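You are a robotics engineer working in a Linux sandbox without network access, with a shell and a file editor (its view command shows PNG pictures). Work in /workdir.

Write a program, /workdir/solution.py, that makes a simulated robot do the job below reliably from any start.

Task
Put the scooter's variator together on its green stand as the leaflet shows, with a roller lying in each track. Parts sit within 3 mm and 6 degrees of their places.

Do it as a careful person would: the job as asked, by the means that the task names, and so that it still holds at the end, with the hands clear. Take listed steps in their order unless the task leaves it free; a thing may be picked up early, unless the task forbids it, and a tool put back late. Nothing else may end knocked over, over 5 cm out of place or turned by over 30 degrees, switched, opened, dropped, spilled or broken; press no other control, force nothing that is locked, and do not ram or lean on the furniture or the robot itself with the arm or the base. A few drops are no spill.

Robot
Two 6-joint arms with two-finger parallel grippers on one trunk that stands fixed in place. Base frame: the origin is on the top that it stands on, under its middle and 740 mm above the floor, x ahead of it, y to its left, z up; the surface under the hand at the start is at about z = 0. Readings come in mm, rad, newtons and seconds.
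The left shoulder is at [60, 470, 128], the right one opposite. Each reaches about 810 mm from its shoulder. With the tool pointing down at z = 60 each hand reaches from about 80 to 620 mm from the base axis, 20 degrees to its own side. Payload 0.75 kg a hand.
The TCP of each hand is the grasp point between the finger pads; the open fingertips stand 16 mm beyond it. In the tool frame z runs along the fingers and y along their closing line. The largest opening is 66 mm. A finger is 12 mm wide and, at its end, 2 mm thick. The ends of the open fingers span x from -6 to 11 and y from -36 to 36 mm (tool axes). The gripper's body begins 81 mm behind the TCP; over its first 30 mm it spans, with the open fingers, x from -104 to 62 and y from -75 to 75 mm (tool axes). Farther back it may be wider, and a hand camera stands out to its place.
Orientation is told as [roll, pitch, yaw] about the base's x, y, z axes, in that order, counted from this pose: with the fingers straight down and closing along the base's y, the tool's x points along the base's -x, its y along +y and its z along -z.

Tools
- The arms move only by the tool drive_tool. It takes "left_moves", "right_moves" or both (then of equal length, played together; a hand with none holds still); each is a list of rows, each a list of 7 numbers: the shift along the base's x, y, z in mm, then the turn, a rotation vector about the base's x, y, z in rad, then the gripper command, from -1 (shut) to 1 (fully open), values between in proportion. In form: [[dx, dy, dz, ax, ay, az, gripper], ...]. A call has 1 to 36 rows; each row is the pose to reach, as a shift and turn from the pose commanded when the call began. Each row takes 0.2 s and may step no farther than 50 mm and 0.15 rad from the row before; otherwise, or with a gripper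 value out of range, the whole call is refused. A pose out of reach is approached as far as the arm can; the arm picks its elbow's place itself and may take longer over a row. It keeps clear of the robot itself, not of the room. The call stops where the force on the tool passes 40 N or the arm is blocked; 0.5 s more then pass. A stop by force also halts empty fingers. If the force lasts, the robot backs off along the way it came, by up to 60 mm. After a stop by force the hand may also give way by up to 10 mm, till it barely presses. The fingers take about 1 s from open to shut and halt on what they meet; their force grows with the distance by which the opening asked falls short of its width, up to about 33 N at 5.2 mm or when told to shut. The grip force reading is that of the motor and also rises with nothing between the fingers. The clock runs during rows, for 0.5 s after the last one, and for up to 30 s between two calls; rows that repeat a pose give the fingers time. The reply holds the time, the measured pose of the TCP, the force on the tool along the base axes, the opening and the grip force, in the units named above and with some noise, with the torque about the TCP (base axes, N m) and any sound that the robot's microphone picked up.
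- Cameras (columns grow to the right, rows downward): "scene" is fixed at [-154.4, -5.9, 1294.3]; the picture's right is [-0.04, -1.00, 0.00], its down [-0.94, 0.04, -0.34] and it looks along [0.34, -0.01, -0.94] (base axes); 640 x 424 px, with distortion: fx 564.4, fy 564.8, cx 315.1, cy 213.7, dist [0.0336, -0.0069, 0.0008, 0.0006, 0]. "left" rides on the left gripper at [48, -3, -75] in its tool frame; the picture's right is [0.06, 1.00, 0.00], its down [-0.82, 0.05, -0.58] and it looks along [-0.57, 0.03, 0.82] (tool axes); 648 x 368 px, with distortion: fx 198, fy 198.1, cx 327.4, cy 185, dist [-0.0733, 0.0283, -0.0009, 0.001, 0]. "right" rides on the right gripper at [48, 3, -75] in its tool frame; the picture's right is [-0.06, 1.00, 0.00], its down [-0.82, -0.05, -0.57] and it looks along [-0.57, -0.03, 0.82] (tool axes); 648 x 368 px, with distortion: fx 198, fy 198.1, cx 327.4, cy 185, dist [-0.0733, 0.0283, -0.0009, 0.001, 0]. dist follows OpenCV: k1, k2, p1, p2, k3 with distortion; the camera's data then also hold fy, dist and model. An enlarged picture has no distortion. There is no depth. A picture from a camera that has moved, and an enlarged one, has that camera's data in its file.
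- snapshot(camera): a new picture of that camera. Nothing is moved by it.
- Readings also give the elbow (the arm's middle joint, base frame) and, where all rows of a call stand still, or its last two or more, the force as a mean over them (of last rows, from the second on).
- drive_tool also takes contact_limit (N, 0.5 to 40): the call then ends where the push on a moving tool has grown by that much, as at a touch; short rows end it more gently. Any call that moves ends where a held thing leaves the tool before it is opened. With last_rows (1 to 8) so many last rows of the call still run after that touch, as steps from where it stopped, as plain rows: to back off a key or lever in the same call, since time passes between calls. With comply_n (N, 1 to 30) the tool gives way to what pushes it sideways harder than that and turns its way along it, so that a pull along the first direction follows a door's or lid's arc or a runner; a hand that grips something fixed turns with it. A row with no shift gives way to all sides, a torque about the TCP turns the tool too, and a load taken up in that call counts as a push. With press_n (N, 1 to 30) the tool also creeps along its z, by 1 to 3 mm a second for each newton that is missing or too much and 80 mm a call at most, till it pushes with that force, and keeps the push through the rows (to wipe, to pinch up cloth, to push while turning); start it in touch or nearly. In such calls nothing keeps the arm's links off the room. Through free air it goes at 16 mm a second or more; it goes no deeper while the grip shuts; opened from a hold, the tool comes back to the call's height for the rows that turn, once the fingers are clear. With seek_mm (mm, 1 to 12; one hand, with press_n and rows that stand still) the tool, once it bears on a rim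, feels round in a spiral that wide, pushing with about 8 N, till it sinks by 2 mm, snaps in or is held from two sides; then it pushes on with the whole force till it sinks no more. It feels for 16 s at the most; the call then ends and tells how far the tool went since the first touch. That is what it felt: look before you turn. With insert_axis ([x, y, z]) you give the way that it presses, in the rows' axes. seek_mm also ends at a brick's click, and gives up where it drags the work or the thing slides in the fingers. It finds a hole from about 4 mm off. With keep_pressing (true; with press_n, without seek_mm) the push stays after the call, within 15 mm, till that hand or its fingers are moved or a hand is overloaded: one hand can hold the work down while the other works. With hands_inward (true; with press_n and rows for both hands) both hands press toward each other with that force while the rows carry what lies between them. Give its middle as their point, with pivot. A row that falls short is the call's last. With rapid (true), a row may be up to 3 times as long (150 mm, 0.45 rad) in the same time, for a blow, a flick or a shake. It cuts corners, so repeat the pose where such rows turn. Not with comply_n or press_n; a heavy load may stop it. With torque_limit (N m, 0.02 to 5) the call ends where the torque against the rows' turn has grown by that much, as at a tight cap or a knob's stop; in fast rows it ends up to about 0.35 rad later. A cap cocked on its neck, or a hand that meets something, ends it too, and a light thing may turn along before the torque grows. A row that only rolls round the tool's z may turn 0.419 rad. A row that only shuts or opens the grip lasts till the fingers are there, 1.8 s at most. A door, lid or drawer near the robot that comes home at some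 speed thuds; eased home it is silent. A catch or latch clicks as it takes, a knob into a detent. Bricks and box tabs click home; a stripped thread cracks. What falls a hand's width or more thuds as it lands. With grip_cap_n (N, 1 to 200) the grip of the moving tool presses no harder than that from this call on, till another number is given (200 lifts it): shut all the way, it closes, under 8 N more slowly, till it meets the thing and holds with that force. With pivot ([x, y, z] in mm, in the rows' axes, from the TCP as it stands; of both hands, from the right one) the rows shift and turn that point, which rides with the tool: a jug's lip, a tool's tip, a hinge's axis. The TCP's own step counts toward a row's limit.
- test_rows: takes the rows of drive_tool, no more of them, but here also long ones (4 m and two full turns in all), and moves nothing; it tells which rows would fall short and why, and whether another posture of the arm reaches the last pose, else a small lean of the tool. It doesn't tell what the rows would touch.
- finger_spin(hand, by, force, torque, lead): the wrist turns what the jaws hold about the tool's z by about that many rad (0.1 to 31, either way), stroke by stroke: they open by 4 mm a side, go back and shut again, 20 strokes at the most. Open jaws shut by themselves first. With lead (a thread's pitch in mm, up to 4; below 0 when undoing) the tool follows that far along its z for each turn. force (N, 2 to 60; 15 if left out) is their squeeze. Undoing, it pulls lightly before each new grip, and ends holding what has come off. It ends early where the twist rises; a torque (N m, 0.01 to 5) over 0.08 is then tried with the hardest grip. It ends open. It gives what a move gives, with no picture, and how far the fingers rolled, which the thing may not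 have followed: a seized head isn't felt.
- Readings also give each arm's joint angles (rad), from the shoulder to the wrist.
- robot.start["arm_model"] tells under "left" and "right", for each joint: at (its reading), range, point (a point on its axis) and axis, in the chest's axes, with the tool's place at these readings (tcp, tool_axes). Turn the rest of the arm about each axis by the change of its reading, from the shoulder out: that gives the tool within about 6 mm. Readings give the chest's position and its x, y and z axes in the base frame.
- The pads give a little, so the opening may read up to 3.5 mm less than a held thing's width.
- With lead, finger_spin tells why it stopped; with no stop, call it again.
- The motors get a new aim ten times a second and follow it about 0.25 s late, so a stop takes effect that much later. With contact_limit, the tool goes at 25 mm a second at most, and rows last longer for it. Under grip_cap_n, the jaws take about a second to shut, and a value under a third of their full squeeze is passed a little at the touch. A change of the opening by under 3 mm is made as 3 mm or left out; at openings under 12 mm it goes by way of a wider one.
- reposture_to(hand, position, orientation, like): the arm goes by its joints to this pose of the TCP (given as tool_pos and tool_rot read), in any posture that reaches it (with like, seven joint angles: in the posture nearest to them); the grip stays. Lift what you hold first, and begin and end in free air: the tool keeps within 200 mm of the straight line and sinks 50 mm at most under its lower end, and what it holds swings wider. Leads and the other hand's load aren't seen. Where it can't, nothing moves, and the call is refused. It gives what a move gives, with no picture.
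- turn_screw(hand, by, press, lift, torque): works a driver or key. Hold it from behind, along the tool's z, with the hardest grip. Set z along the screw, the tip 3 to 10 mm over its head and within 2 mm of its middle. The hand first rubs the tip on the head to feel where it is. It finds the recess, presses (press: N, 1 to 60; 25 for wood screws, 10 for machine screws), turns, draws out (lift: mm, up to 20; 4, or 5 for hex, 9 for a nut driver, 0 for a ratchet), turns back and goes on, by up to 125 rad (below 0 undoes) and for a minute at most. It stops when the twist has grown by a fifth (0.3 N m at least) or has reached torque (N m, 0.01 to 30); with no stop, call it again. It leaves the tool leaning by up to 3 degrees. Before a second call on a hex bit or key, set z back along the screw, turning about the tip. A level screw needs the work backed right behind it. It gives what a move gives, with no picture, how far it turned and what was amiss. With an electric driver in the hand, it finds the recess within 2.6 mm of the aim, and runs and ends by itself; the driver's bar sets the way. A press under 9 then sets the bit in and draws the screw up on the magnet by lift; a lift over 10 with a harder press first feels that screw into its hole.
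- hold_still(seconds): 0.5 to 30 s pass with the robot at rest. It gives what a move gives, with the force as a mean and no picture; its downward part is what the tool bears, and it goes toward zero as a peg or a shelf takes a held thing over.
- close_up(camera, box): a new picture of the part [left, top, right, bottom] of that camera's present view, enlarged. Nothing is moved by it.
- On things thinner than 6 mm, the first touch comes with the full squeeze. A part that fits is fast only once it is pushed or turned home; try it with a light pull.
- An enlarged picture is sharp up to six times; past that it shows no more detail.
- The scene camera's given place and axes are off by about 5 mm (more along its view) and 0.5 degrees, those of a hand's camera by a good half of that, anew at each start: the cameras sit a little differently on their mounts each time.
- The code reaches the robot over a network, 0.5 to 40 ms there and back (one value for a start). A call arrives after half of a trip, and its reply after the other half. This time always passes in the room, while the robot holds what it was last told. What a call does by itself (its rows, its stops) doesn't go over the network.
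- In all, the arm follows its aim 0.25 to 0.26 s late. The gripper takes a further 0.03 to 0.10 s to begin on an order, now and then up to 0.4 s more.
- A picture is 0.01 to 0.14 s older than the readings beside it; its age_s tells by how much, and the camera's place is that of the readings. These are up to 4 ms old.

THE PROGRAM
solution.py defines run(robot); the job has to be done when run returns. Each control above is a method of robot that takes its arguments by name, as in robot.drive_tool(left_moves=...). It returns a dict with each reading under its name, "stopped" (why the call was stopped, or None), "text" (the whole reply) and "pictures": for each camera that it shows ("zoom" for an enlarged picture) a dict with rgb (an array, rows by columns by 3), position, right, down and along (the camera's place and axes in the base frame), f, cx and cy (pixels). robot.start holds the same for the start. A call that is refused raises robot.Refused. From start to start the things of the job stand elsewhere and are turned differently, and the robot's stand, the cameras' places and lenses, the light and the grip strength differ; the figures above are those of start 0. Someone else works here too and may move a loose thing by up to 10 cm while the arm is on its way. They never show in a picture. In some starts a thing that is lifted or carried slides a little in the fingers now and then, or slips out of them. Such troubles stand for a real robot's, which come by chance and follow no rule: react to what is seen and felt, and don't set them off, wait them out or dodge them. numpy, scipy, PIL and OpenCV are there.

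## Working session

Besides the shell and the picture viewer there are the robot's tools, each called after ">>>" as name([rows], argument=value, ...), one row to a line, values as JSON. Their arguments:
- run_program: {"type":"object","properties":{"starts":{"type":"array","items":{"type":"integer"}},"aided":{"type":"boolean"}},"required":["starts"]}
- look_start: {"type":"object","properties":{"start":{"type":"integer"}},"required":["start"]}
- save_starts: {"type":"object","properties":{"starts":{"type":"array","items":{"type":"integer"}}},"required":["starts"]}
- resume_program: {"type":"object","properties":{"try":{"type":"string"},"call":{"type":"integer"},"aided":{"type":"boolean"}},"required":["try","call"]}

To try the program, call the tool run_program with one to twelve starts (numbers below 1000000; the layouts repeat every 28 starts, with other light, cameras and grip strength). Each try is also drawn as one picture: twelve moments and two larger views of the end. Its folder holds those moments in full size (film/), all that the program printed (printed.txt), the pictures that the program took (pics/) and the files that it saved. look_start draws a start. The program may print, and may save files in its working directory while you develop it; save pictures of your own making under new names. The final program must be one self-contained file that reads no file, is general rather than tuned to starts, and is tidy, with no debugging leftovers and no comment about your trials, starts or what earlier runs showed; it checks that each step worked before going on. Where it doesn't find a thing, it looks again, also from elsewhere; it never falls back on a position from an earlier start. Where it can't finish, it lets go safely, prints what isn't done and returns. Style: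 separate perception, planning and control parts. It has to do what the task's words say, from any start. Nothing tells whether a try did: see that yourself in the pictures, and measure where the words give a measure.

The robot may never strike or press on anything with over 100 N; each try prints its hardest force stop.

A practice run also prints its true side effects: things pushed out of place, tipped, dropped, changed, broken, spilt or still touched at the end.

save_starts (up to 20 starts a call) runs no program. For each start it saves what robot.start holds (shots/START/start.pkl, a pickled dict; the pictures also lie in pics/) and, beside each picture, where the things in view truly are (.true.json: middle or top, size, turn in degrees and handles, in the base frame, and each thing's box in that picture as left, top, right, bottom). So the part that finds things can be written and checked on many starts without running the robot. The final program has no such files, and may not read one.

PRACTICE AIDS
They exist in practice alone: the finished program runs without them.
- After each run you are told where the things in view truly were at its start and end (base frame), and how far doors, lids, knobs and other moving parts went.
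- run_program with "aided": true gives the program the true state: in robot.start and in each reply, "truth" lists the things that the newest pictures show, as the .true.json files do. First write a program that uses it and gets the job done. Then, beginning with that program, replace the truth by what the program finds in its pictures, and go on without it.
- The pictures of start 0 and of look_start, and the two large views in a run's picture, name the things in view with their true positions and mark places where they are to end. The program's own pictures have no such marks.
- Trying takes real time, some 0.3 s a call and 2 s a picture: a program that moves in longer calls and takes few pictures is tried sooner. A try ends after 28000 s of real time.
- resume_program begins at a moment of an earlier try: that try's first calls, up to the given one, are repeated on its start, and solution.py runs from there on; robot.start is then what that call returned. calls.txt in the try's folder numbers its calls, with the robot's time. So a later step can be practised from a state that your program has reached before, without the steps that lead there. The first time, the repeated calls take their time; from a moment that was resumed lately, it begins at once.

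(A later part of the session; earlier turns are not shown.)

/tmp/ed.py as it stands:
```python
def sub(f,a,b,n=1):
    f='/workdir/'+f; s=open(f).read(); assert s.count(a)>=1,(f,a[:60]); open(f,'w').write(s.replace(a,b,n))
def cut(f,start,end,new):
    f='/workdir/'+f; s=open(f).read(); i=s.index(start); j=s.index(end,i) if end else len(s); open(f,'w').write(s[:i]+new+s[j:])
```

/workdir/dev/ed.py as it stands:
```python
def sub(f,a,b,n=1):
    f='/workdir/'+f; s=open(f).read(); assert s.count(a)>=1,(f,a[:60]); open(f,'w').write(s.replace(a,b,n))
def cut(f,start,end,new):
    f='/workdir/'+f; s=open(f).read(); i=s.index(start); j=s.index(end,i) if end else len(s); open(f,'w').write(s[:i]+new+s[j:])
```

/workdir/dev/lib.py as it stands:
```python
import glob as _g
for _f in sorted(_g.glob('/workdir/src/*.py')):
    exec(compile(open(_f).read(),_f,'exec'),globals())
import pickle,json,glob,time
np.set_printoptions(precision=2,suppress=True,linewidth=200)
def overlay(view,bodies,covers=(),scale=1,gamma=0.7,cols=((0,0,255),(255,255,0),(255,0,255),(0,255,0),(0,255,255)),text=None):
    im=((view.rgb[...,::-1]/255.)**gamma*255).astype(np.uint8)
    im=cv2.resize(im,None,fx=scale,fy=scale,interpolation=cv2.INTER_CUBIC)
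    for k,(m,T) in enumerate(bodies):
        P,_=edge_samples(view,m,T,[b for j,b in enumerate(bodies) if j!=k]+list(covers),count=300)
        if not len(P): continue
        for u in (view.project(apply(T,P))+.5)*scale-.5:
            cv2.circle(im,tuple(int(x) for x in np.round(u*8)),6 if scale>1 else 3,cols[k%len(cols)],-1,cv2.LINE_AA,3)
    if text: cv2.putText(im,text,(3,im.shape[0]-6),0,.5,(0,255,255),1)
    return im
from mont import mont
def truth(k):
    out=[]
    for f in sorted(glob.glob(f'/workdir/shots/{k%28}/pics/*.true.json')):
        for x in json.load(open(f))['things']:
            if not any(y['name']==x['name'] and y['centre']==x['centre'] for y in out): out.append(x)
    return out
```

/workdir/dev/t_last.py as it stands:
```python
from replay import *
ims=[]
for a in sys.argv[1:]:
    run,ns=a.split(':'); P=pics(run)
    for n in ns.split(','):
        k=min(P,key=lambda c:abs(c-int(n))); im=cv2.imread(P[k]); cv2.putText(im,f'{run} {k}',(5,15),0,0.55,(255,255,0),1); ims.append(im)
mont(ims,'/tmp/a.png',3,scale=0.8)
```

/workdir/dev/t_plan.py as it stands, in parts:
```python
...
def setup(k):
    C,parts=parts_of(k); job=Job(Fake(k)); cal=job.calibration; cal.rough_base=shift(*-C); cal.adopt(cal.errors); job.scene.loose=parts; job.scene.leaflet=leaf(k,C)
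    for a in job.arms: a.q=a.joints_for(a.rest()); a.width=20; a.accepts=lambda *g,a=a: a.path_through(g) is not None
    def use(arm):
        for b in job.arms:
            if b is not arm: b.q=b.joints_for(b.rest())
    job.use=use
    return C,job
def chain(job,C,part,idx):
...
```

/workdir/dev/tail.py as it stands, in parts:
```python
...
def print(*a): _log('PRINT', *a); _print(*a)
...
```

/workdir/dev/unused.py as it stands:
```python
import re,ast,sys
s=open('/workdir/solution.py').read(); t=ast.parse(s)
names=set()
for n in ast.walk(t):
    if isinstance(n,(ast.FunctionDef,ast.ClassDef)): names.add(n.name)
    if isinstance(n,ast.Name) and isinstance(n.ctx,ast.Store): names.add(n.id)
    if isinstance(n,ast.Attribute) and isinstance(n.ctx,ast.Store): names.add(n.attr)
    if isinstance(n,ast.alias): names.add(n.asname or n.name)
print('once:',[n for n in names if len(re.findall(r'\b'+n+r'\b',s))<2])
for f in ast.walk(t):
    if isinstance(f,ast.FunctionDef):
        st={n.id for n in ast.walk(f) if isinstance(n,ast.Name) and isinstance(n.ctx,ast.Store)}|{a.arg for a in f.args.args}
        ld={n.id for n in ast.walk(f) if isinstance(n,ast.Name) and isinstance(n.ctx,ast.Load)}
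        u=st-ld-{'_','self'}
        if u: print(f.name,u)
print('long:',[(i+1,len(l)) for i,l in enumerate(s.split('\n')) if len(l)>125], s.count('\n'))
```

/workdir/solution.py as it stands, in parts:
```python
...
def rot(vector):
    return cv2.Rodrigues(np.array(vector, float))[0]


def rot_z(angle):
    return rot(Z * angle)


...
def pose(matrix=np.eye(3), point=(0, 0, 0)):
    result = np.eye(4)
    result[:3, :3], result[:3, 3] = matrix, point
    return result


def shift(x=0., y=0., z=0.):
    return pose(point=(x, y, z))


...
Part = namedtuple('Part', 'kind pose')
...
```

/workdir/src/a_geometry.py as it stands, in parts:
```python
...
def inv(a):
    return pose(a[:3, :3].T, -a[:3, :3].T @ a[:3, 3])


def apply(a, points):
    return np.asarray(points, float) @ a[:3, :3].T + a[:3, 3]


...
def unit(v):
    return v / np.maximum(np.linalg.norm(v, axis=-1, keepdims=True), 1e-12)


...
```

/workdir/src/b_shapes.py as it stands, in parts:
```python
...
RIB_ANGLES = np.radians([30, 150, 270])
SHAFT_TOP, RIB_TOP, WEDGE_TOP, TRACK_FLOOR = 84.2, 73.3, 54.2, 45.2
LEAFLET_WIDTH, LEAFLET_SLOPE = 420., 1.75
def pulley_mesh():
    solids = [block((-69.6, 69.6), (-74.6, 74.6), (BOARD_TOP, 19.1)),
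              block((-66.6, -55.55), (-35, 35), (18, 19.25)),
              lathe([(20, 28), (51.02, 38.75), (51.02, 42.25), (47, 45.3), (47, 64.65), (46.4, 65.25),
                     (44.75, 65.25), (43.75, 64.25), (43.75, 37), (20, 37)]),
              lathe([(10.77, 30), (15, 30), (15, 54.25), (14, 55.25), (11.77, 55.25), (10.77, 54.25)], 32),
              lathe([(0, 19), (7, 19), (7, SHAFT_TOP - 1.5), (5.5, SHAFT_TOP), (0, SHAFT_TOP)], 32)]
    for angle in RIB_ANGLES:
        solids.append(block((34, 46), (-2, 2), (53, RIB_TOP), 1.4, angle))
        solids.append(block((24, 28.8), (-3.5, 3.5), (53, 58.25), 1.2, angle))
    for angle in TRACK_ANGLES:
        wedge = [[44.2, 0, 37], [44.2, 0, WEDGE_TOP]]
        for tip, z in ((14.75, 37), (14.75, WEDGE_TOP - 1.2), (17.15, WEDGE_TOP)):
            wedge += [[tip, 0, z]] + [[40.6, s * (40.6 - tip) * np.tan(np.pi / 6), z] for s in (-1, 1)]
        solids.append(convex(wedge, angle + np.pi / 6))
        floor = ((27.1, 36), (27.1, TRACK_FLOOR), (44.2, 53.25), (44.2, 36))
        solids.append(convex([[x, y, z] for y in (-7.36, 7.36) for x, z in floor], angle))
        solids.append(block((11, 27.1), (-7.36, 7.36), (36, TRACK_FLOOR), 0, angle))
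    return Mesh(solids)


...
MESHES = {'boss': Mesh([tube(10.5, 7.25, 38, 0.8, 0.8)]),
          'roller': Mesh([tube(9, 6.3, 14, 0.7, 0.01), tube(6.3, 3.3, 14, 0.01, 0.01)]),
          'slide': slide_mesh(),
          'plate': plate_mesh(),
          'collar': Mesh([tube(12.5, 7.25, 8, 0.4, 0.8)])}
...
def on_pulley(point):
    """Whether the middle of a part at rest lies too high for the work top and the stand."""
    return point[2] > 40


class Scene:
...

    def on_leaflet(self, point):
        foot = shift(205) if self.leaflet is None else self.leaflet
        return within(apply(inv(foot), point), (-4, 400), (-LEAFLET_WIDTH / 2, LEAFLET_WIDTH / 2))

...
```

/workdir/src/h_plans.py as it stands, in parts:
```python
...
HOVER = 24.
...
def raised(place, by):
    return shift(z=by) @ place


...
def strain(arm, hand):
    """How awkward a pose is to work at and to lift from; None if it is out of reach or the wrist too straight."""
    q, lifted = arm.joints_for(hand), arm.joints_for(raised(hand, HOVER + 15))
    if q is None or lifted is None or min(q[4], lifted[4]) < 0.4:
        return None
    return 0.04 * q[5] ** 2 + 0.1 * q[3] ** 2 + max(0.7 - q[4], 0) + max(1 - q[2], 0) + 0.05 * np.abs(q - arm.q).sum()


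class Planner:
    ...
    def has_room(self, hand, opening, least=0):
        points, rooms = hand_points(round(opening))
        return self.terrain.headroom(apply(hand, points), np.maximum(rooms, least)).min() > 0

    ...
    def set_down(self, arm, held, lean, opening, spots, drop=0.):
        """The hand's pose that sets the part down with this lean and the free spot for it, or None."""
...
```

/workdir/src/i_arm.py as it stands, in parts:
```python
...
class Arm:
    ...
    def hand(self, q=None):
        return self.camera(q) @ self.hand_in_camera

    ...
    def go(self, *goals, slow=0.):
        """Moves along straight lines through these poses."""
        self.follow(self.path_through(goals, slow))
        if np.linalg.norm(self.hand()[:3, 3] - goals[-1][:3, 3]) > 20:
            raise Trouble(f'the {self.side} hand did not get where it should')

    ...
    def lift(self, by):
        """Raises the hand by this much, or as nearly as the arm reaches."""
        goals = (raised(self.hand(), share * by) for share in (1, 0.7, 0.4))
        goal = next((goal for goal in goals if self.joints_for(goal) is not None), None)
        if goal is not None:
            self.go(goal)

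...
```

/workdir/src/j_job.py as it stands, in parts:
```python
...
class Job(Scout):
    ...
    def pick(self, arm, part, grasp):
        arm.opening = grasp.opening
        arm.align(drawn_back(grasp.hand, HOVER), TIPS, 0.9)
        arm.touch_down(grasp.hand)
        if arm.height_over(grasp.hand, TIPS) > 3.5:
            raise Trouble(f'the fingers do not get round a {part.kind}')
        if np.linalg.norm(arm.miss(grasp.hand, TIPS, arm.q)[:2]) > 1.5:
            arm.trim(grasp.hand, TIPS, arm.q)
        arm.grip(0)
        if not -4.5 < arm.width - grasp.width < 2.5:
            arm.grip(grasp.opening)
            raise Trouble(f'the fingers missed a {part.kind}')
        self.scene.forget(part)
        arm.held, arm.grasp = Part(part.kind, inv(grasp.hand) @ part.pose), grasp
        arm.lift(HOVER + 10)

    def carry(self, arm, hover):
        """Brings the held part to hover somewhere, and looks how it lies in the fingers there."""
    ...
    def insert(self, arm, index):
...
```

```bash
cd /workdir/dev && sed -n '1216p;1925p' ../solution.py; cat > t_lean2.py <<'E'
from t_plan import *
for k in (2,10):
    C,job=setup(k); keep=[p for p in job.scene.loose if p.kind=='collar']; job.scene.seated=set(range(10))
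    for az in range(0,360,45):
        job.scene.seated=set(range(10)); t=time.time()
        p=Part('plate',pose(rot_z(np.radians(az)))@pose(rot(Y*np.radians(53)),(67,0,43.5))); job.scene.loose=keep+[p]
        s=chain(job,C,p,10)
        job.scene.seated=set(range(11))
        p=Part('collar',pose(rot_z(np.radians(az)))@shift(57,0,23.1)); job.scene.loose=[p]
        print(k,az,s,'|',chain(job,C,p,11),'%.0fs'%(time.time()-t),flush=True)
E
(OMP_NUM_THREADS=1 python t_lean2.py > /tmp/l2.txt 2>&1 &) ; OMP_NUM_THREADS=1 timeout 500 python t_plan.py 0 3 7 10 13 19 21 26; cat /tmp/l2.txt
```

```text
        return min(filter(None, (strain(self.arms[0], hand) for hand in hands if self.has_room(raised(hand, 4), 23))), default=9)
            ends = (planner.set_down(arm, arm.held.pose, arm.grasp.lean, arm.grasp.opening, spots, drop) for drop in (0, 3, 8))
0: b r r r r+20 L r r+45 L s L s L+10 s p R+10 c | 16s
3: b r r r r r+10 r+20 s L-20 s L s p c | 9s
7: b r r R-40 r r r+10 r+20 s s L-10 s p c | 7s
10: b R-40 r r R-40 r r-40 L r L-20 r L+10 s L s L-20 s p c | 17s
13: b r R-40 r r r+20 L r r+40 s L s L s p c | 14s
19: b r r r+20 r+20 L r L r s L s L s p c | 13s
21: R+40 b r r R-40 r r r+30 L-20 r s L s L s p c | 13s
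26: b r R-40 r r r r+40 L+10 r s L s L-10 s p c | 10s
2 0  R+20 p |  R-10 c 2s
2 45  FAIL(plate[322. -33.  44.] up[0.6 0.6 0.6]) |  R-10 c 2s
2 90  FAIL(plate[275. -13.  44.] up[0.  0.8 0.6]) |  R-10 c 2s
2 135  R p |  R-40 c 3s
2 180  R p |  R-40 c 3s
2 225  R-10 p |  R+20 c 3s
2 270  R p |  R-10 c 3s
2 315  R p |  R-40 c 2s
10 0  R-20 p |  R-10 c 2s
10 45  L+10 p |  L-45 c 5s
10 90  L-10 p |  R-10 c 3s
10 135  R+10 p |  R-40 c 4s
10 180  R p |  R-40 c 3s
10 225  R-20 p |  R+20 c 3s
10 270  R p |  R-40 c 2s
10 315  R p |  R-40 c 2s
```

```bash
cd /workdir/dev && cat > /tmp/e.py <<'E'
import sys; sys.path.insert(0,'/workdir/dev')
from ed import *
sub('src/h_plans.py','''        return min(filter(None, (strain(self.arms[0], hand) for hand in hands if self.has_room(raised(hand, 4), 23))), default=9)
''','''        strains = [strain(self.arms[0], hand) for hand in hands if self.has_room(raised(hand, 4), 23)]
        return min(filter(None, strains), default=9)
''')
sub('src/j_job.py','''            ends = (planner.set_down(arm, arm.held.pose, arm.grasp.lean, arm.grasp.opening, spots, drop) for drop in (0, 3, 8))
''','''            ends = (planner.set_down(arm, arm.held.pose, arm.grasp.lean, arm.grasp.opening, spots, drop)
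                    for drop in (0, 3, 8))
''')
sub('src/j_job.py','''        arm.lift(HOVER + 10)

    def carry''','''        overhang = self.scene.out_from_under(part)
        if overhang.any():
            arm.go(shift(*overhang[:2], 4) @ arm.hand(), slow=100)
        arm.lift(HOVER + 10)

    def carry''')
sub('src/b_shapes.py','''    def on_leaflet(self''','''    def out_from_under(self, part):
        """The shift that takes a part on the stand out from under the pulley's flange."""
        points = apply(inv(self.pulley) @ part.pose, MESHES[part.kind].vertices)
        depth = max(FLANGE_RADIUS - np.hypot(*points[:, :2].T).min(), 0) * (not on_pulley(part.pose[:3, 3]))
        return depth * 1.2 * unit((part.pose - self.pulley)[:2, 3])

    def on_leaflet(self''')
sub('src/j_job.py','''        overhang = self.scene.out_from_under(part)
        if overhang.any():
            arm.go(shift(*overhang[:2], 4) @ arm.hand(), slow=100)
''','''        outward = self.scene.out_from_under(part)
        if outward.any():
            arm.go(shift(*outward, 4) @ arm.hand(), slow=100)
''')
sub('src/b_shapes.py','''SHAFT_TOP, RIB_TOP, WEDGE_TOP, TRACK_FLOOR = 84.2, 73.3, 54.2, 45.2''','''SHAFT_TOP, RIB_TOP, WEDGE_TOP, TRACK_FLOOR, FLANGE_RADIUS = 84.2, 73.3, 54.2, 45.2, 51.02''')
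sub('src/b_shapes.py','''(51.02, 38.75), (51.02, 42.25)''','''(FLANGE_RADIUS, 38.75), (FLANGE_RADIUS, 42.25)''')
E
rm -f /tmp/ed.py; python /tmp/e.py && python build.py final && python unused.py && python build.py
```

```text
1982 lines
once: ['run']
long: [] 1982
2069 lines
```

>>> run_program(starts=[202,204,205,207,208,211,212,213,216,218,219,220])

```text
start 202: the program ran to its end; ended at 677 s after 446 calls; force stops 0; side effects: none; picture: runs/027_start202/film.png
truly, at the start (base frame, mm): pulley boss middle [220.0, -257.0, 28.0], turned -136.0 degrees; roller weight middle [119.0, 12.0, 9.0], turned 92.0 degrees; roller weight middle [216.0, -64.0, 18.0], turned 50.0 degrees; roller weight middle [247.0, 196.0, 18.0], turned 71.0 degrees; roller weight middle [132.0, -152.0, 9.0], turned -113.0 degrees; roller weight middle [269.0, 144.0, 18.0], turned -90.0 degrees; roller weight middle [263.0, 241.0, 9.0], turned -12.0 degrees; slide piece middle [452.0, 26.0, 17.0], turned 17.0 degrees; slide piece middle [388.0, 86.0, 17.0], turned -60.0 degrees; ramp plate middle [310.0, -295.0, 23.0], turned -90.0 degrees; thrust collar middle [404.0, -266.0, 13.0], turned 80.0 degrees; variator pulley middle [325.0, -80.0, 47.0], turned -90.0 degrees; variator job board middle [340.0, -80.0, 15.0], turned -90.0 degrees; leaflet middle [608.0, -33.0, 133.0], turned -86.0 degrees
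truly, at the end (base frame, mm): pulley boss middle [325.0, -80.0, 44.0], turned -138.0 degrees; roller weight middle [312.0, -58.0, 54.0], turned 120.0 degrees; roller weight middle [337.0, -59.0, 54.0], turned 59.0 degrees; roller weight middle [312.0, -102.0, 54.0], turned 60.0 degrees; roller weight middle [301.0, -81.0, 54.0], turned 180.0 degrees; roller weight middle [337.0, -102.0, 54.0], turned -59.0 degrees; slide piece middle [355.0, -62.0, 62.0], turned 30.0 degrees; slide piece middle [325.0, -116.0, 62.0], turned -90.0 degrees; slide piece middle [294.0, -62.0, 62.0], turned 150.0 degrees; ramp plate middle [325.0, -80.0, 69.0], turned -90.0 degrees; thrust collar middle [325.0, -80.0, 78.0], turned 108.0 degrees; yellow cloth middle [304.0, -577.0, 20.0], its own corners [[372.0, -480.0, 1.0], [299.0, -541.0, 1.0], [166.0, -579.0, 1.0], [406.0, -653.0, 1.0]], 32% lying open; variator pulley middle [325.0, -80.0, 47.0], turned -90.0 degrees; variator job board middle [340.0, -80.0, 15.0], turned -90.0 degrees
Setback: a boss is not where it was
The variator is put together.

start 204: the program ran to its end; ended at 3 s after 4 calls; force stops 0; side effects: none; picture: runs/027_start204/film.png
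truly, at the start (base frame, mm): pulley boss middle [170.0, 24.0, 19.0], turned 159.0 degrees; roller weight middle [75.0, -36.0, 9.0], turned -2.0 degrees; roller weight middle [284.0, 115.0, 18.0], turned -94.0 degrees; roller weight middle [250.0, 175.0, 18.0], turned -90.0 degrees; roller weight middle [150.0, -185.0, 9.0], turned 125.0 degrees; roller weight middle [240.0, 23.0, 18.0], turned -71.0 degrees; roller weight middle [345.0, 172.0, 18.0], turned 120.0 degrees; slide piece middle [458.0, -68.0, 17.0], turned -169.0 degrees; slide piece middle [468.0, 86.0, 17.0], turned 157.0 degrees; slide piece middle [428.0, 106.0, 17.0], turned -83.0 degrees; ramp plate middle [310.0, -295.0, 23.0], turned -90.0 degrees; thrust collar middle [428.0, -206.0, 13.0], turned -176.0 degrees; variator pulley middle [325.0, -80.0, 47.0], turned -90.0 degrees; variator job board middle [340.0, -80.0, 15.0], turned -90.0 degrees; leaflet middle [603.0, -128.0, 133.0], turned -89.0 degrees
truly, at the end (base frame, mm): pulley boss middle [170.0, 24.0, 19.0], turned 159.0 degrees; roller weight middle [75.0, -36.0, 9.0], turned -2.0 degrees; roller weight middle [284.0, 115.0, 18.0], turned -94.0 degrees; roller weight middle [250.0, 175.0, 18.0], turned -90.0 degrees; roller weight middle [150.0, -185.0, 9.0], turned 125.0 degrees; roller weight middle [240.0, 23.0, 18.0], turned -71.0 degrees; roller weight middle [345.0, 172.0, 18.0], turned 120.0 degrees; slide piece middle [458.0, -68.0, 17.0], turned -169.0 degrees; slide piece middle [468.0, 86.0, 17.0], turned 157.0 degrees; slide piece middle [428.0, 106.0, 17.0], turned -83.0 degrees; ramp plate middle [310.0, -295.0, 23.0], turned -90.0 degrees; thrust collar middle [428.0, -206.0, 13.0], turned -176.0 degrees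; variator pulley middle [325.0, -80.0, 47.0], turned -90.0 degrees; variator job board middle [340.0, -80.0, 15.0], turned -90.0 degrees; leaflet middle [603.0, -128.0, 133.0], turned -89.0 degrees
Setback: a pose is out of the right arm's reach
Not done; still to be fitted: boss, roller, roller, roller, roller, roller, roller, slide, slide, slide, plate, collar

start 205: the program ran to its end; ended at 642 s after 428 calls; force stops 0; side effects: none; picture: runs/027_start205/film.png
truly, at the start (base frame, mm): pulley boss middle [212.0, -157.0, 28.0], turned 123.0 degrees; roller weight middle [241.0, -238.0, 18.0], turned 166.0 degrees; roller weight middle [286.0, 128.0, 18.0], turned -78.0 degrees; roller weight middle [337.0, 264.0, 9.0], turned 57.0 degrees; roller weight middle [170.0, 17.0, 9.0], turned 174.0 degrees; roller weight middle [167.0, 158.0, 9.0], turned -128.0 degrees; roller weight middle [288.0, 207.0, 18.0], turned 5.0 degrees; slide piece middle [488.0, 67.0, 8.0], turned 83.0 degrees; slide piece middle [397.0, 136.0, 17.0], turned -117.0 degrees; slide piece middle [396.0, 82.0, 17.0], turned 14.0 degrees; ramp plate middle [310.0, -295.0, 23.0], turned -90.0 degrees; thrust collar middle [347.0, -210.0, 13.0], turned 18.0 degrees; variator pulley middle [325.0, -80.0, 47.0], turned -90.0 degrees; variator job board middle [340.0, -80.0, 15.0], turned -90.0 degrees; leaflet middle [619.0, -81.0, 133.0], turned -87.0 degrees
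truly, at the end (base frame, mm): pulley boss middle [325.0, -80.0, 44.0], turned 124.0 degrees; roller weight middle [350.0, -80.0, 54.0], turned -180.0 degrees; roller weight middle [299.0, -80.0, 54.0], turned -180.0 degrees; roller weight middle [337.0, -102.0, 54.0], turned -57.0 degrees; roller weight middle [336.0, -59.0, 54.0], turned -120.0 degrees; roller weight middle [312.0, -59.0, 54.0], turned -57.0 degrees; roller weight middle [312.0, -102.0, 54.0], turned 58.0 degrees; slide piece middle [294.0, -63.0, 62.0], turned 150.0 degrees; slide piece middle [325.0, -115.0, 62.0], turned -90.0 degrees; slide piece middle [356.0, -62.0, 62.0], turned 30.0 degrees; ramp plate middle [325.0, -80.0, 69.0], turned -90.0 degrees; thrust collar middle [325.0, -80.0, 78.0], turned 50.0 degrees; yellow cloth middle [304.0, -577.0, 20.0], its own corners [[372.0, -480.0, 1.0], [299.0, -541.0, 1.0], [166.0, -579.0, 1.0], [406.0, -653.0, 1.0]], 32% lying open; variator pulley middle [325.0, -80.0, 47.0], turned -90.0 degrees; variator job board middle [340.0, -80.0, 15.0], turned -90.0 degrees
The variator is put together.

start 207: the program ran to its end; ended at 584 s after 387 calls; force stops 0; side effects: none; picture: runs/027_start207/film.png
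truly, at the start (base frame, mm): pulley boss middle [288.0, -76.0, 28.0], turned -23.0 degrees; roller weight middle [216.0, -263.0, 18.0], turned -6.0 degrees; roller weight middle [169.0, -226.0, 9.0], turned 86.0 degrees; roller weight middle [247.0, 104.0, 18.0], turned 170.0 degrees; roller weight middle [60.0, -100.0, 9.0], turned -65.0 degrees; roller weight middle [127.0, -128.0, 9.0], turned -130.0 degrees; roller weight middle [315.0, 75.0, 18.0], turned -90.0 degrees; slide piece middle [453.0, -5.0, 17.0], turned 116.0 degrees; slide piece middle [405.0, 59.0, 17.0], turned 77.0 degrees; ramp plate middle [310.0, -395.0, 23.0], turned -90.0 degrees; thrust collar middle [437.0, -355.0, 13.0], turned 64.0 degrees; variator pulley middle [325.0, -180.0, 47.0], turned -90.0 degrees; variator job board middle [340.0, -180.0, 15.0], turned -90.0 degrees; leaflet middle [591.0, -232.0, 133.0], turned -89.0 degrees
truly, at the end (base frame, mm): pulley boss middle [325.0, -180.0, 44.0], turned -22.0 degrees; roller weight middle [349.0, -180.0, 54.0], turned 0.0 degrees; roller weight middle [337.0, -159.0, 54.0], turned 60.0 degrees; roller weight middle [337.0, -202.0, 54.0], turned 122.0 degrees; roller weight middle [313.0, -158.0, 54.0], turned -59.0 degrees; roller weight middle [313.0, -201.0, 54.0], turned -118.0 degrees; slide piece middle [355.0, -162.0, 62.0], turned 30.0 degrees; slide piece middle [295.0, -162.0, 62.0], turned 150.0 degrees; slide piece middle [325.0, -215.0, 62.0], turned -90.0 degrees; ramp plate middle [325.0, -179.0, 69.0], turned -90.0 degrees; thrust collar middle [325.0, -180.0, 78.0], turned 98.0 degrees; variator pulley middle [325.0, -180.0, 47.0], turned -90.0 degrees; variator job board middle [340.0, -180.0, 15.0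], turned -90.0 degrees; yellow cloth middle [304.0, -677.0, 20.0], its own corners [[372.0, -580.0, 1.0], [300.0, -641.0, 1.0], [166.0, -679.0, 1.0], [406.0, -753.0, 1.0]], 32% lying open; leaflet middle [591.0, -232.0, 133.0], turned -89.0 degrees
The variator is put together.

start 208: the program ran to its end; ended at 687 s after 428 calls; force stops 0; side effects: none; picture: runs/027_start208/film.png
truly, at the start (base frame, mm): pulley boss middle [174.0, -37.0, 28.0], turned 169.0 degrees; roller weight middle [133.0, 44.0, 7.0], turned 60.0 degrees; roller weight middle [157.0, 88.0, 18.0], turned 45.0 degrees; roller weight middle [290.0, 191.0, 18.0], turned 2.0 degrees; roller weight middle [222.0, 66.0, 18.0], turned 33.0 degrees; roller weight middle [88.0, 33.0, 9.0], turned -21.0 degrees; roller weight middle [158.0, 175.0, 18.0], turned 10.0 degrees; slide piece middle [394.0, -177.0, 17.0], turned -38.0 degrees; slide piece middle [316.0, 146.0, 17.0], turned -169.0 degrees; slide piece middle [340.0, 318.0, 8.0], turned 152.0 degrees; ramp plate middle [260.0, -295.0, 23.0], turned -90.0 degrees; thrust collar middle [375.0, -255.0, 13.0], turned -178.0 degrees; yellow cloth middle [254.0, -578.0, 20.0], its own corners [[321.0, -480.0, 1.0], [249.0, -541.0, 1.0], [116.0, -579.0, 1.0], [356.0, -653.0, 1.0]], 32% lying open; variator pulley middle [275.0, -80.0, 47.0], turned -90.0 degrees; leaflet middle [550.0, -68.0, 133.0], turned -91.0 degrees; variator job board middle [290.0, -80.0, 15.0], turned -90.0 degrees
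truly, at the end (base frame, mm): pulley boss middle [275.0, -80.0, 44.0], turned 168.0 degrees; roller weight middle [250.0, -80.0, 54.0], turned 0.0 degrees; roller weight middle [287.0, -102.0, 54.0], turned -60.0 degrees; roller weight middle [262.0, -59.0, 54.0], turned 120.0 degrees; roller weight middle [263.0, -101.0, 54.0], turned 60.0 degrees; slide piece middle [306.0, -62.0, 62.0], turned 30.0 degrees; slide piece middle [244.0, -62.0, 62.0], turned 150.0 degrees; slide piece middle [275.0, -115.0, 62.0], turned -90.0 degrees; ramp plate middle [275.0, -80.0, 69.0], turned -90.0 degrees; thrust collar middle [275.0, -80.0, 78.0], turned -144.0 degrees; yellow cloth middle [254.0, -578.0, 20.0], its own corners [[321.0, -480.0, 1.0], [249.0, -541.0, 1.0], [116.0, -579.0, 1.0], [356.0, -653.0, 1.0]], 32% lying open; variator pulley middle [275.0, -80.0, 47.0], turned -90.0 degrees; variator job board middle [290.0, -80.0, 15.0], turned -90.0 degrees; leaflet middle [550.0, -68.0, 133.0], turned -91.0 degrees
The variator is put together.

start 211: the program ran to its end; ended at 540 s after 372 calls; force stops 0; side effects: none; picture: runs/027_start211/film.png
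truly, at the start (base frame, mm): pulley boss middle [103.0, -96.0, 19.0], turned 137.0 degrees; roller weight middle [216.0, -140.0, 18.0], turned -22.0 degrees; roller weight middle [208.0, -242.0, 18.0], turned 51.0 degrees; roller weight middle [250.0, 125.0, 18.0], turned -90.0 degrees; roller weight middle [217.0, 24.0, 18.0], turned -160.0 degrees; roller weight middle [290.0, 55.0, 18.0], turned -66.0 degrees; roller weight middle [208.0, 135.0, 18.0], turned -108.0 degrees; slide piece middle [371.0, -20.0, 17.0], turned -163.0 degrees; slide piece middle [371.0, 128.0, 17.0], turned 65.0 degrees; slide piece middle [509.0, 183.0, 8.0], turned 39.0 degrees; ramp plate middle [310.0, -345.0, 23.0], turned -90.0 degrees; thrust collar middle [451.0, -109.0, 13.0], turned 80.0 degrees; variator pulley middle [325.0, -130.0, 47.0], turned -90.0 degrees; variator job board middle [340.0, -130.0, 15.0], turned -90.0 degrees; leaflet middle [612.0, -71.0, 133.0], turned -95.0 degrees
truly, at the end (base frame, mm): roller weight middle [337.0, -109.0, 54.0], turned 60.0 degrees; roller weight middle [350.0, -130.0, 54.0], turned 0.0 degrees; roller weight middle [313.0, -152.0, 54.0], turned -120.0 degrees; roller weight middle [313.0, -108.0, 54.0], turned -60.0 degrees; roller weight middle [300.0, -130.0, 54.0], turned 1.0 degrees; roller weight middle [337.0, -151.0, 54.0], turned -60.0 degrees; slide piece middle [356.0, -112.0, 62.0], turned 30.0 degrees; slide piece middle [295.0, -112.0, 62.0], turned 150.0 degrees; slide piece middle [325.0, -166.0, 62.0], turned -90.0 degrees; ramp plate middle [325.0, -130.0, 69.0], turned -90.0 degrees; thrust collar middle [325.0, -130.0, 78.0], turned 80.0 degrees; yellow cloth middle [304.0, -627.0, 20.0], its own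 corners [[372.0, -530.0, 1.0], [299.0, -591.0, 1.0], [166.0, -629.0, 1.0], [406.0, -703.0, 1.0]], 32% lying open; variator pulley middle [325.0, -130.0, 47.0], turned -90.0 degrees; variator job board middle [340.0, -130.0, 15.0], turned -90.0 degrees
The variator is put together.

start 212: the program ran to its end; ended at 579 s after 385 calls; force stops 0; side effects: none; picture: runs/027_start212/film.png
truly, at the start (base frame, mm): pulley boss middle [134.0, -75.0, 19.0], turned -175.0 degrees; roller weight middle [99.0, 13.0, 9.0], turned 89.0 degrees; roller weight middle [229.0, -142.0, 18.0], turned 32.0 degrees; roller weight middle [227.0, 85.0, 18.0], turned 103.0 degrees; roller weight middle [230.0, -248.0, 18.0], turned -10.0 degrees; roller weight middle [292.0, -69.0, 18.0], turned -142.0 degrees; roller weight middle [280.0, 106.0, 18.0], turned -176.0 degrees; slide piece middle [463.0, -217.0, 17.0], turned -151.0 degrees; slide piece middle [379.0, 92.0, 17.0], turned -41.0 degrees; slide piece middle [377.0, 165.0, 8.0], turned -24.0 degrees; ramp plate middle [310.0, -395.0, 23.0], turned -90.0 degrees; thrust collar middle [425.0, -273.0, 13.0], turned -179.0 degrees; variator pulley middle [325.0, -180.0, 47.0], turned -90.0 degrees; variator job board middle [340.0, -180.0, 15.0], turned -90.0 degrees; leaflet middle [619.0, -233.0, 133.0], turned -92.0 degrees
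truly, at the end (base frame, mm): roller weight middle [337.0, -159.0, 54.0], turned 60.0 degrees; roller weight middle [313.0, -200.0, 54.0], turned 60.0 degrees; roller weight middle [349.0, -180.0, 54.0], turned 0.0 degrees; roller weight middle [313.0, -158.0, 54.0], turned -60.0 degrees; roller weight middle [337.0, -202.0, 54.0], turned 120.0 degrees; slide piece middle [356.0, -162.0, 62.0], turned 30.0 degrees; slide piece middle [295.0, -162.0, 62.0], turned 150.0 degrees; slide piece middle [325.0, -215.0, 62.0], turned -90.0 degrees; ramp plate middle [325.0, -179.0, 69.0], turned -90.0 degrees; thrust collar middle [325.0, -180.0, 78.0], turned -146.0 degrees; variator pulley middle [325.0, -180.0, 47.0], turned -90.0 degrees; variator job board middle [340.0, -180.0, 15.0], turned -90.0 degrees; yellow cloth middle [304.0, -677.0, 20.0], its own corners [[372.0, -580.0, 1.0], [300.0, -641.0, 1.0], [166.0, -679.0, 1.0], [406.0, -753.0, 1.0]], 32% lying open; leaflet middle [619.0, -233.0, 133.0], turned -92.0 degrees
The variator is put together.

start 213: the program ran to its end; ended at 566 s after 388 calls; force stops 0; side effects: none; picture: runs/027_start213/film.png
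truly, at the start (base frame, mm): pulley boss middle [284.0, -66.0, 28.0], turned -9.0 degrees; roller weight middle [183.0, -41.0, 9.0], turned -69.0 degrees; roller weight middle [229.0, -258.0, 18.0], turned 136.0 degrees; roller weight middle [325.0, 139.0, 9.0], turned -177.0 degrees; roller weight middle [215.0, -202.0, 18.0], turned -35.0 degrees; roller weight middle [265.0, 13.0, 18.0], turned 165.0 degrees; roller weight middle [312.0, 108.0, 18.0], turned -102.0 degrees; slide piece middle [428.0, -86.0, 17.0], turned -113.0 degrees; slide piece middle [387.0, 51.0, 17.0], turned 31.0 degrees; slide piece middle [428.0, 79.0, 17.0], turned -62.0 degrees; ramp plate middle [310.0, -395.0, 23.0], turned -90.0 degrees; thrust collar middle [423.0, -292.0, 13.0], turned 75.0 degrees; variator pulley middle [325.0, -180.0, 47.0], turned -90.0 degrees; variator job board middle [340.0, -180.0, 15.0], turned -90.0 degrees; leaflet middle [622.0, -94.0, 133.0], turned -91.0 degrees
truly, at the end (base frame, mm): pulley boss middle [325.0, -180.0, 44.0], turned -11.0 degrees; roller weight middle [313.0, -159.0, 54.0], turned -60.0 degrees; roller weight middle [349.0, -180.0, 54.0], turned 0.0 degrees; roller weight middle [337.0, -201.0, 54.0], turned 123.0 degrees; roller weight middle [337.0, -159.0, 54.0], turned 61.0 degrees; roller weight middle [301.0, -180.0, 54.0], turned 0.0 degrees; roller weight middle [312.0, -201.0, 54.0], turned -120.0 degrees; slide piece middle [356.0, -162.0, 62.0], turned 30.0 degrees; slide piece middle [294.0, -162.0, 62.0], turned 150.0 degrees; slide piece middle [325.0, -216.0, 62.0], turned -89.0 degrees; ramp plate middle [325.0, -180.0, 69.0], turned -90.0 degrees; thrust collar middle [325.0, -180.0, 78.0], turned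 103.0 degrees; variator pulley middle [325.0, -180.0, 47.0], turned -90.0 degrees; variator job board middle [340.0, -180.0, 15.0], turned -90.0 degrees; yellow cloth middle [304.0, -678.0, 20.0], its own corners [[371.0, -580.0, 1.0], [299.0, -641.0, 1.0], [166.0, -679.0, 1.0], [406.0, -753.0, 1.0]], 32% lying open
The variator is put together.

start 216: the program ran to its end; ended at 620 s after 421 calls; force stops 0; side effects: none; picture: runs/027_start216/film.png
truly, at the start (base frame, mm): pulley boss middle [84.0, -30.0, 19.0], turned -77.0 degrees; roller weight middle [46.0, 65.0, 9.0], turned -149.0 degrees; roller weight middle [156.0, 91.0, 18.0], turned -89.0 degrees; roller weight middle [249.0, 207.0, 18.0], turned -165.0 degrees; roller weight middle [159.0, -172.0, 18.0], turned 25.0 degrees; roller weight middle [113.0, 33.0, 9.0], turned -51.0 degrees; roller weight middle [170.0, 193.0, 18.0], turned -168.0 degrees; slide piece middle [405.0, -74.0, 17.0], turned 176.0 degrees; slide piece middle [421.0, 104.0, 17.0], turned -62.0 degrees; slide piece middle [369.0, 82.0, 17.0], turned 157.0 degrees; ramp plate middle [260.0, -295.0, 23.0], turned -90.0 degrees; thrust collar middle [405.0, -219.0, 13.0], turned 28.0 degrees; variator pulley middle [275.0, -80.0, 47.0], turned -90.0 degrees; variator job board middle [290.0, -80.0, 15.0], turned -90.0 degrees; leaflet middle [552.0, -26.0, 133.0], turned -93.0 degrees
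truly, at the end (base frame, mm): roller weight middle [250.0, -80.0, 54.0], turned -180.0 degrees; roller weight middle [288.0, -102.0, 54.0], turned -60.0 degrees; roller weight middle [300.0, -80.0, 54.0], turned 0.0 degrees; roller weight middle [262.0, -101.0, 54.0], turned -120.0 degrees; slide piece middle [305.0, -63.0, 62.0], turned 30.0 degrees; slide piece middle [275.0, -115.0, 62.0], turned -90.0 degrees; slide piece middle [245.0, -62.0, 62.0], turned 150.0 degrees; ramp plate middle [275.0, -79.0, 69.0], turned -90.0 degrees; thrust collar middle [275.0, -80.0, 78.0], turned 58.0 degrees; yellow cloth middle [254.0, -578.0, 20.0], its own corners [[321.0, -480.0, 1.0], [249.0, -541.0, 1.0], [116.0, -579.0, 1.0], [356.0, -653.0, 1.0]], 32% lying open; variator pulley middle [275.0, -80.0, 47.0], turned -90.0 degrees; variator job board middle [290.0, -80.0, 15.0], turned -90.0 degrees
The variator is put together.

start 218: the program ran to its end; ended at 538 s after 378 calls; force stops 0; side effects: none; picture: runs/027_start218/film.png
truly, at the start (base frame, mm): pulley boss middle [170.0, -96.0, 11.0], turned 90.0 degrees; roller weight middle [124.0, -288.0, 9.0], turned 165.0 degrees; roller weight middle [277.0, -5.0, 18.0], turned -9.0 degrees; roller weight middle [177.0, 101.0, 9.0], turned 8.0 degrees; roller weight middle [214.0, -145.0, 18.0], turned 152.0 degrees; roller weight middle [234.0, -291.0, 18.0], turned 158.0 degrees; roller weight middle [309.0, 98.0, 18.0], turned 88.0 degrees; slide piece middle [439.0, -160.0, 17.0], turned 1.0 degrees; slide piece middle [423.0, 37.0, 17.0], turned -132.0 degrees; slide piece middle [387.0, 187.0, 8.0], turned -100.0 degrees; ramp plate middle [310.0, -395.0, 23.0],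 turned -90.0 degrees; thrust collar middle [439.0, -297.0, 13.0], turned -176.0 degrees; variator pulley middle [325.0, -180.0, 47.0], turned -90.0 degrees; variator job board middle [340.0, -180.0, 15.0], turned -90.0 degrees; leaflet middle [607.0, -116.0, 133.0], turned -86.0 degrees
truly, at the end (base frame, mm): pulley boss middle [325.0, -180.0, 44.0], turned 111.0 degrees; roller weight middle [300.0, -181.0, 54.0], turned 180.0 degrees; roller weight middle [312.0, -202.0, 54.0], turned -120.0 degrees; roller weight middle [313.0, -159.0, 54.0], turned 120.0 degrees; roller weight middle [336.0, -159.0, 54.0], turned -120.0 degrees; roller weight middle [337.0, -202.0, 54.0], turned 120.0 degrees; slide piece middle [355.0, -163.0, 62.0], turned 30.0 degrees; slide piece middle [294.0, -163.0, 62.0], turned 150.0 degrees; slide piece middle [325.0, -216.0, 62.0], turned -90.0 degrees; ramp plate middle [325.0, -180.0, 69.0], turned -91.0 degrees; thrust collar middle [325.0, -180.0, 78.0], turned -146.0 degrees; variator pulley middle [325.0, -180.0, 47.0], turned -90.0 degrees; variator job board middle [340.0, -180.0, 15.0], turned -90.0 degrees; yellow cloth middle [304.0, -677.0, 20.0], its own corners [[372.0, -580.0, 1.0], [300.0, -641.0, 1.0], [166.0, -679.0, 1.0], [406.0, -753.0, 1.0]], 32% lying open; leaflet middle [607.0, -116.0, 133.0], turned -86.0 degrees
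The variator is put together.

start 219: the program ran to its end; ended at 734 s after 457 calls; force stops 0; side effects: none; picture: runs/027_start219/film.png
truly, at the start (base frame, mm): pulley boss middle [179.0, -210.0, 11.0], turned 90.0 degrees; roller weight middle [123.0, 15.0, 9.0], turned -72.0 degrees; roller weight middle [129.0, -81.0, 9.0], turned -33.0 degrees; roller weight middle [183.0, 175.0, 7.0], turned 114.0 degrees; roller weight middle [217.0, -75.0, 18.0], turned 170.0 degrees; roller weight middle [162.0, 60.0, 9.0], turned 38.0 degrees; roller weight middle [291.0, 174.0, 18.0], turned -180.0 degrees; slide piece middle [430.0, -199.0, 17.0], turned 20.0 degrees; slide piece middle [404.0, 85.0, 17.0], turned -91.0 degrees; slide piece middle [467.0, 207.0, 17.0], turned -32.0 degrees; ramp plate middle [310.0, -295.0, 23.0], turned -90.0 degrees; thrust collar middle [441.0, -24.0, 13.0], turned -13.0 degrees; variator pulley middle [325.0, -80.0, 47.0], turned -90.0 degrees; variator job board middle [340.0, -80.0, 15.0], turned -90.0 degrees; leaflet middle [609.0, -14.0, 133.0], turned -89.0 degrees
truly, at the end (base frame, mm): pulley boss middle [325.0, -80.0, 44.0], turned 19.0 degrees; roller weight middle [313.0, -59.0, 54.0], turned -61.0 degrees; roller weight middle [312.0, -102.0, 54.0], turned 59.0 degrees; roller weight middle [337.0, -59.0, 54.0], turned -120.0 degrees; roller weight middle [301.0, -80.0, 54.0], turned 0.0 degrees; roller weight middle [337.0, -102.0, 54.0], turned -58.0 degrees; slide piece middle [355.0, -63.0, 62.0], turned 30.0 degrees; slide piece middle [294.0, -62.0, 62.0], turned 150.0 degrees; slide piece middle [325.0, -115.0, 62.0], turned -90.0 degrees; ramp plate middle [325.0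, -80.0, 69.0], turned -90.0 degrees; thrust collar middle [325.0, -80.0, 78.0], turned -13.0 degrees; yellow cloth middle [304.0, -577.0, 20.0], its own corners [[372.0, -480.0, 1.0], [299.0, -541.0, 1.0], [166.0, -579.0, 1.0], [406.0, -653.0, 1.0]], 32% lying open; variator pulley middle [325.0, -80.0, 47.0], turned -90.0 degrees; variator job board middle [340.0, -80.0, 15.0], turned -90.0 degrees
Setback: a boss is not where it was
The variator is put together.

start 220: the program ran to its end; ended at 557 s after 400 calls; force stops 0; side effects: none; picture: runs/027_start220/film.png
truly, at the start (base frame, mm): pulley boss middle [224.0, -55.0, 28.0], turned -76.0 degrees; roller weight middle [143.0, -19.0, 9.0], turned 160.0 degrees; roller weight middle [173.0, -189.0, 9.0], turned 70.0 degrees; roller weight middle [345.0, 84.0, 18.0], turned -76.0 degrees; roller weight middle [131.0, -281.0, 9.0], turned -174.0 degrees; roller weight middle [170.0, -69.0, 9.0], turned 33.0 degrees; roller weight middle [215.0, 93.0, 18.0], turned -146.0 degrees; slide piece middle [447.0, -243.0, 17.0], turned -130.0 degrees; slide piece middle [518.0, 80.0, 8.0], turned 140.0 degrees; slide piece middle [477.0, 177.0, 8.0], turned -99.0 degrees; ramp plate middle [310.0, -395.0, 23.0], turned -90.0 degrees; thrust collar middle [369.0, -39.0, 13.0], turned -148.0 degrees; variator pulley middle [325.0, -180.0, 47.0], turned -90.0 degrees; variator job board middle [340.0, -180.0, 15.0], turned -90.0 degrees; leaflet middle [614.0, -238.0, 133.0], turned -94.0 degrees
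truly, at the end (base frame, mm): pulley boss middle [325.0, -180.0, 44.0], turned -85.0 degrees; roller weight middle [337.0, -201.0, 54.0], turned -60.0 degrees; roller weight middle [313.0, -159.0, 54.0], turned 120.0 degrees; roller weight middle [313.0, -200.0, 54.0], turned -120.0 degrees; slide piece middle [356.0, -162.0, 62.0], turned 30.0 degrees; slide piece middle [295.0, -162.0, 62.0], turned 150.0 degrees; slide piece middle [325.0, -215.0, 62.0], turned -90.0 degrees; ramp plate middle [325.0, -180.0, 69.0], turned -90.0 degrees; thrust collar middle [325.0, -180.0, 78.0], turned -142.0 degrees; variator pulley middle [325.0, -180.0, 47.0], turned -90.0 degrees; variator job board middle [340.0, -180.0, 15.0], turned -90.0 degrees; yellow cloth middle [304.0, -677.0, 20.0], its own corners [[372.0, -580.0, 1.0], [300.0, -641.0, 1.0], [166.0, -679.0, 1.0], [406.0, -753.0, 1.0]], 32% lying open; leaflet middle [614.0, -238.0, 133.0], turned -94.0 degrees
Setback: a slide is not where it was
Setback: the right arm was stopped: stopped in row 5 (right hand): the held thing left the tool; the commanded pose is now the measured one
The variator is put together.
```

```bash
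cd /workdir; cat runs/027_start204/log.txt | cut -c1-200; cat runs/027_start204/calls.txt; for s in 202 219 220; do echo == $s; grep -B3 -A1 "PRINT Setback" runs/027_start$s/log.txt | sed 's/  */ /g' | cut -c1-150; done; cd dev; OMP_NUM_THREADS=1 python t_last.py 027_start204:3,4
```

```text
  4     3 sight right False 0.34 700 miss [353.22 -62.6   12.03] [-1.22 -0.99  1.06] left None
  4     3 PRINT Setback: a pose is out of the right arm's reach
  4     3 PRINT Not done; still to be fitted: boss, roller, roller, roller, roller, roller, roller, slide, slide, slide, plate, collar
  4     3 END real 4
1 1.2 s reposture_to
2 2.8 s reposture_to
3 2.8 s snapshot
4 2.8 s close_up
== 202
 66 48 PLAN boss right lean 0 open 32 cost 0.11 tips (-106,-177,39) spot False way 1
 67 52 down (-0.7,0.9,-0.5) bias (0,-2,1,0,-0,0)
 68 52 hov boss (-106,-177,28) -> None fit 0.27 533 col 0.55
 68 52 PRINT Setback: a boss is not where it was
 73 57 grip 66.0 -> 66.0
== 219
 58 43 PLAN boss right lean -40 open 32 cost 0.85 tips (-140,-130,8) spot (50,-128,9) way 1
 59 47 down (-3.1,-0.9,-0.8) bias (0,-2,-2,0,-2,1)
 60 47 hov boss (-147,-130,10) -> None fit 0.45 546 col 0.55
 60 47 PRINT Setback: a boss is not where it was
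 65 54 grip 66.0 -> 66.0
== 220
292 418 PLAN slide right lean 0 open 22 cost 0.15 tips (-170,162,10) spot False way 1
293 422 down (-2.3,1.2,-0.0) bias (0,-2,1,-0,-2,2)
294 422 hov slide (-170,162,9) -> None fit 0.11 361 col 0.70
294 422 PRINT Setback: a slide is not where it was
299 428 grip 66.0 -> 65.9
--
366 512 lower (0.7,0.7,-1.4) z 12.1 F (4,4,-1)
367 513 grip 0.0 -> 24.0
369 517 STOPPED stopped in row 5 (right hand): the held thing left the tool; the commanded pose is now the measured one
369 517 PRINT Setback: the right arm was stopped: stopped in row 5 (right hand): the held thing left the tool; the commanded pose is now the measured 
374 522 grip 66.0 -> 65.9
```

View /tmp/a.png

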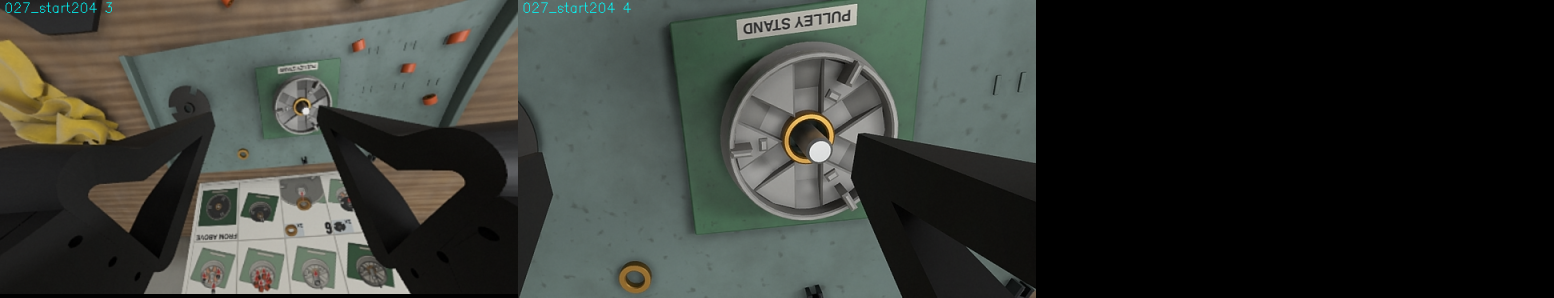

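```bash
cd /workdir && cat src/f_calibration.py
```

```text
class Calibration:
    """How the arms truly stand in the pulley's frame, worked out from sightings of the pulley.

    The unknowns are a correction of the robot's place and, for each arm, the offsets of its joint
    readings and a correction of its camera's mount.
    """

    DEVIATIONS = np.r_[0.002, 0.002, 0.05, 15, 15, 2,
                       [0.02, 0.01, 0.01, 0.05, 0.02, 0.04, 0.005, 0.005, 0.005, 2.5, 2.5, 2.5] * 2]
    NOISE = np.repeat([0.0025, 0.35], 3)
    MIDDLE = np.array([0, 0, 55.])

    def __init__(self, start):
        self.chains = {side: Chain(start, side) for side in SIDES}
        self.told_mounts = {side: inv(chain.forward(chain.joints_of(start))) @ View(start['pictures'][side]).pose
                            for side, chain in self.chains.items()}
        self.rough_base, self.sightings = np.eye(4), []
        self.adopt(np.zeros(30))

    @staticmethod
    def columns(side):
        return np.arange(12) + 6 + 12 * SIDES.index(side)

    def adopt(self, errors):
        self.errors, self.base = errors, step_pose(errors[:6]) @ self.rough_base
        self.offsets = {side: errors[self.columns(side)[:6]] for side in SIDES}
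        self.mounts = {side: self.told_mounts[side] @ step_pose(errors[self.columns(side)[6:]]) for side in SIDES}

    def camera(self, side, q):
        return self.base @ self.chains[side].forward(q + self.offsets[side]) @ self.mounts[side]

    def misfit(self, side, q, camera):
        """How far a sighting lies from the model, and how the unknowns would change that."""
        base = self.base
        tool, points, axes = self.chains[side].frames(q + self.offsets[side])
        expected = base @ tool @ self.mounts[side]
        error = camera @ inv(expected)

        def turns(about, through):
            return np.r_[about.T, np.cross(about, self.MIDDLE - through).T]

        def shifts(along):
            return np.r_[np.zeros((3, 3)), along]
        jacobian = np.zeros((6, 30))
        jacobian[:, :6] = np.c_[turns(np.eye(3), np.zeros(3)), shifts(np.eye(3))]
        jacobian[:, self.columns(side)] = np.c_[turns(axes @ base[:3, :3].T, apply(base, points)),
                                                turns(expected[:3, :3].T, expected[:3, 3]),
                                                shifts(expected[:3, :3])]
        residual = np.r_[rotvec(error), apply(error, self.MIDDLE) - self.MIDDLE]
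        return residual / self.NOISE, jacobian / self.NOISE[:, None]

    def add(self, side, q, camera):
        """Takes in that the camera truly stood at this pose when the joints read q."""
        if not self.sightings:
            moved = camera @ inv(self.camera(side, q))
            self.rough_base = pose(rot_z(heading(moved[:, 0])), moved[:3, 3] * [1, 1, 0])
            self.adopt(self.errors)
        self.sightings.append((side, q, camera))
        for k in range(3):
            normal, pull = np.diag(self.DEVIATIONS ** -2.), -self.errors / self.DEVIATIONS ** 2
            for sighting in self.sightings:
                residual, jacobian = self.misfit(*sighting)
                weight = 1 / (1 + residual @ residual / 30) if k else 1
                normal, pull = normal + weight * jacobian.T @ jacobian, pull + weight * jacobian.T @ residual
            self.adopt(self.errors + np.linalg.solve(normal, pull))
```

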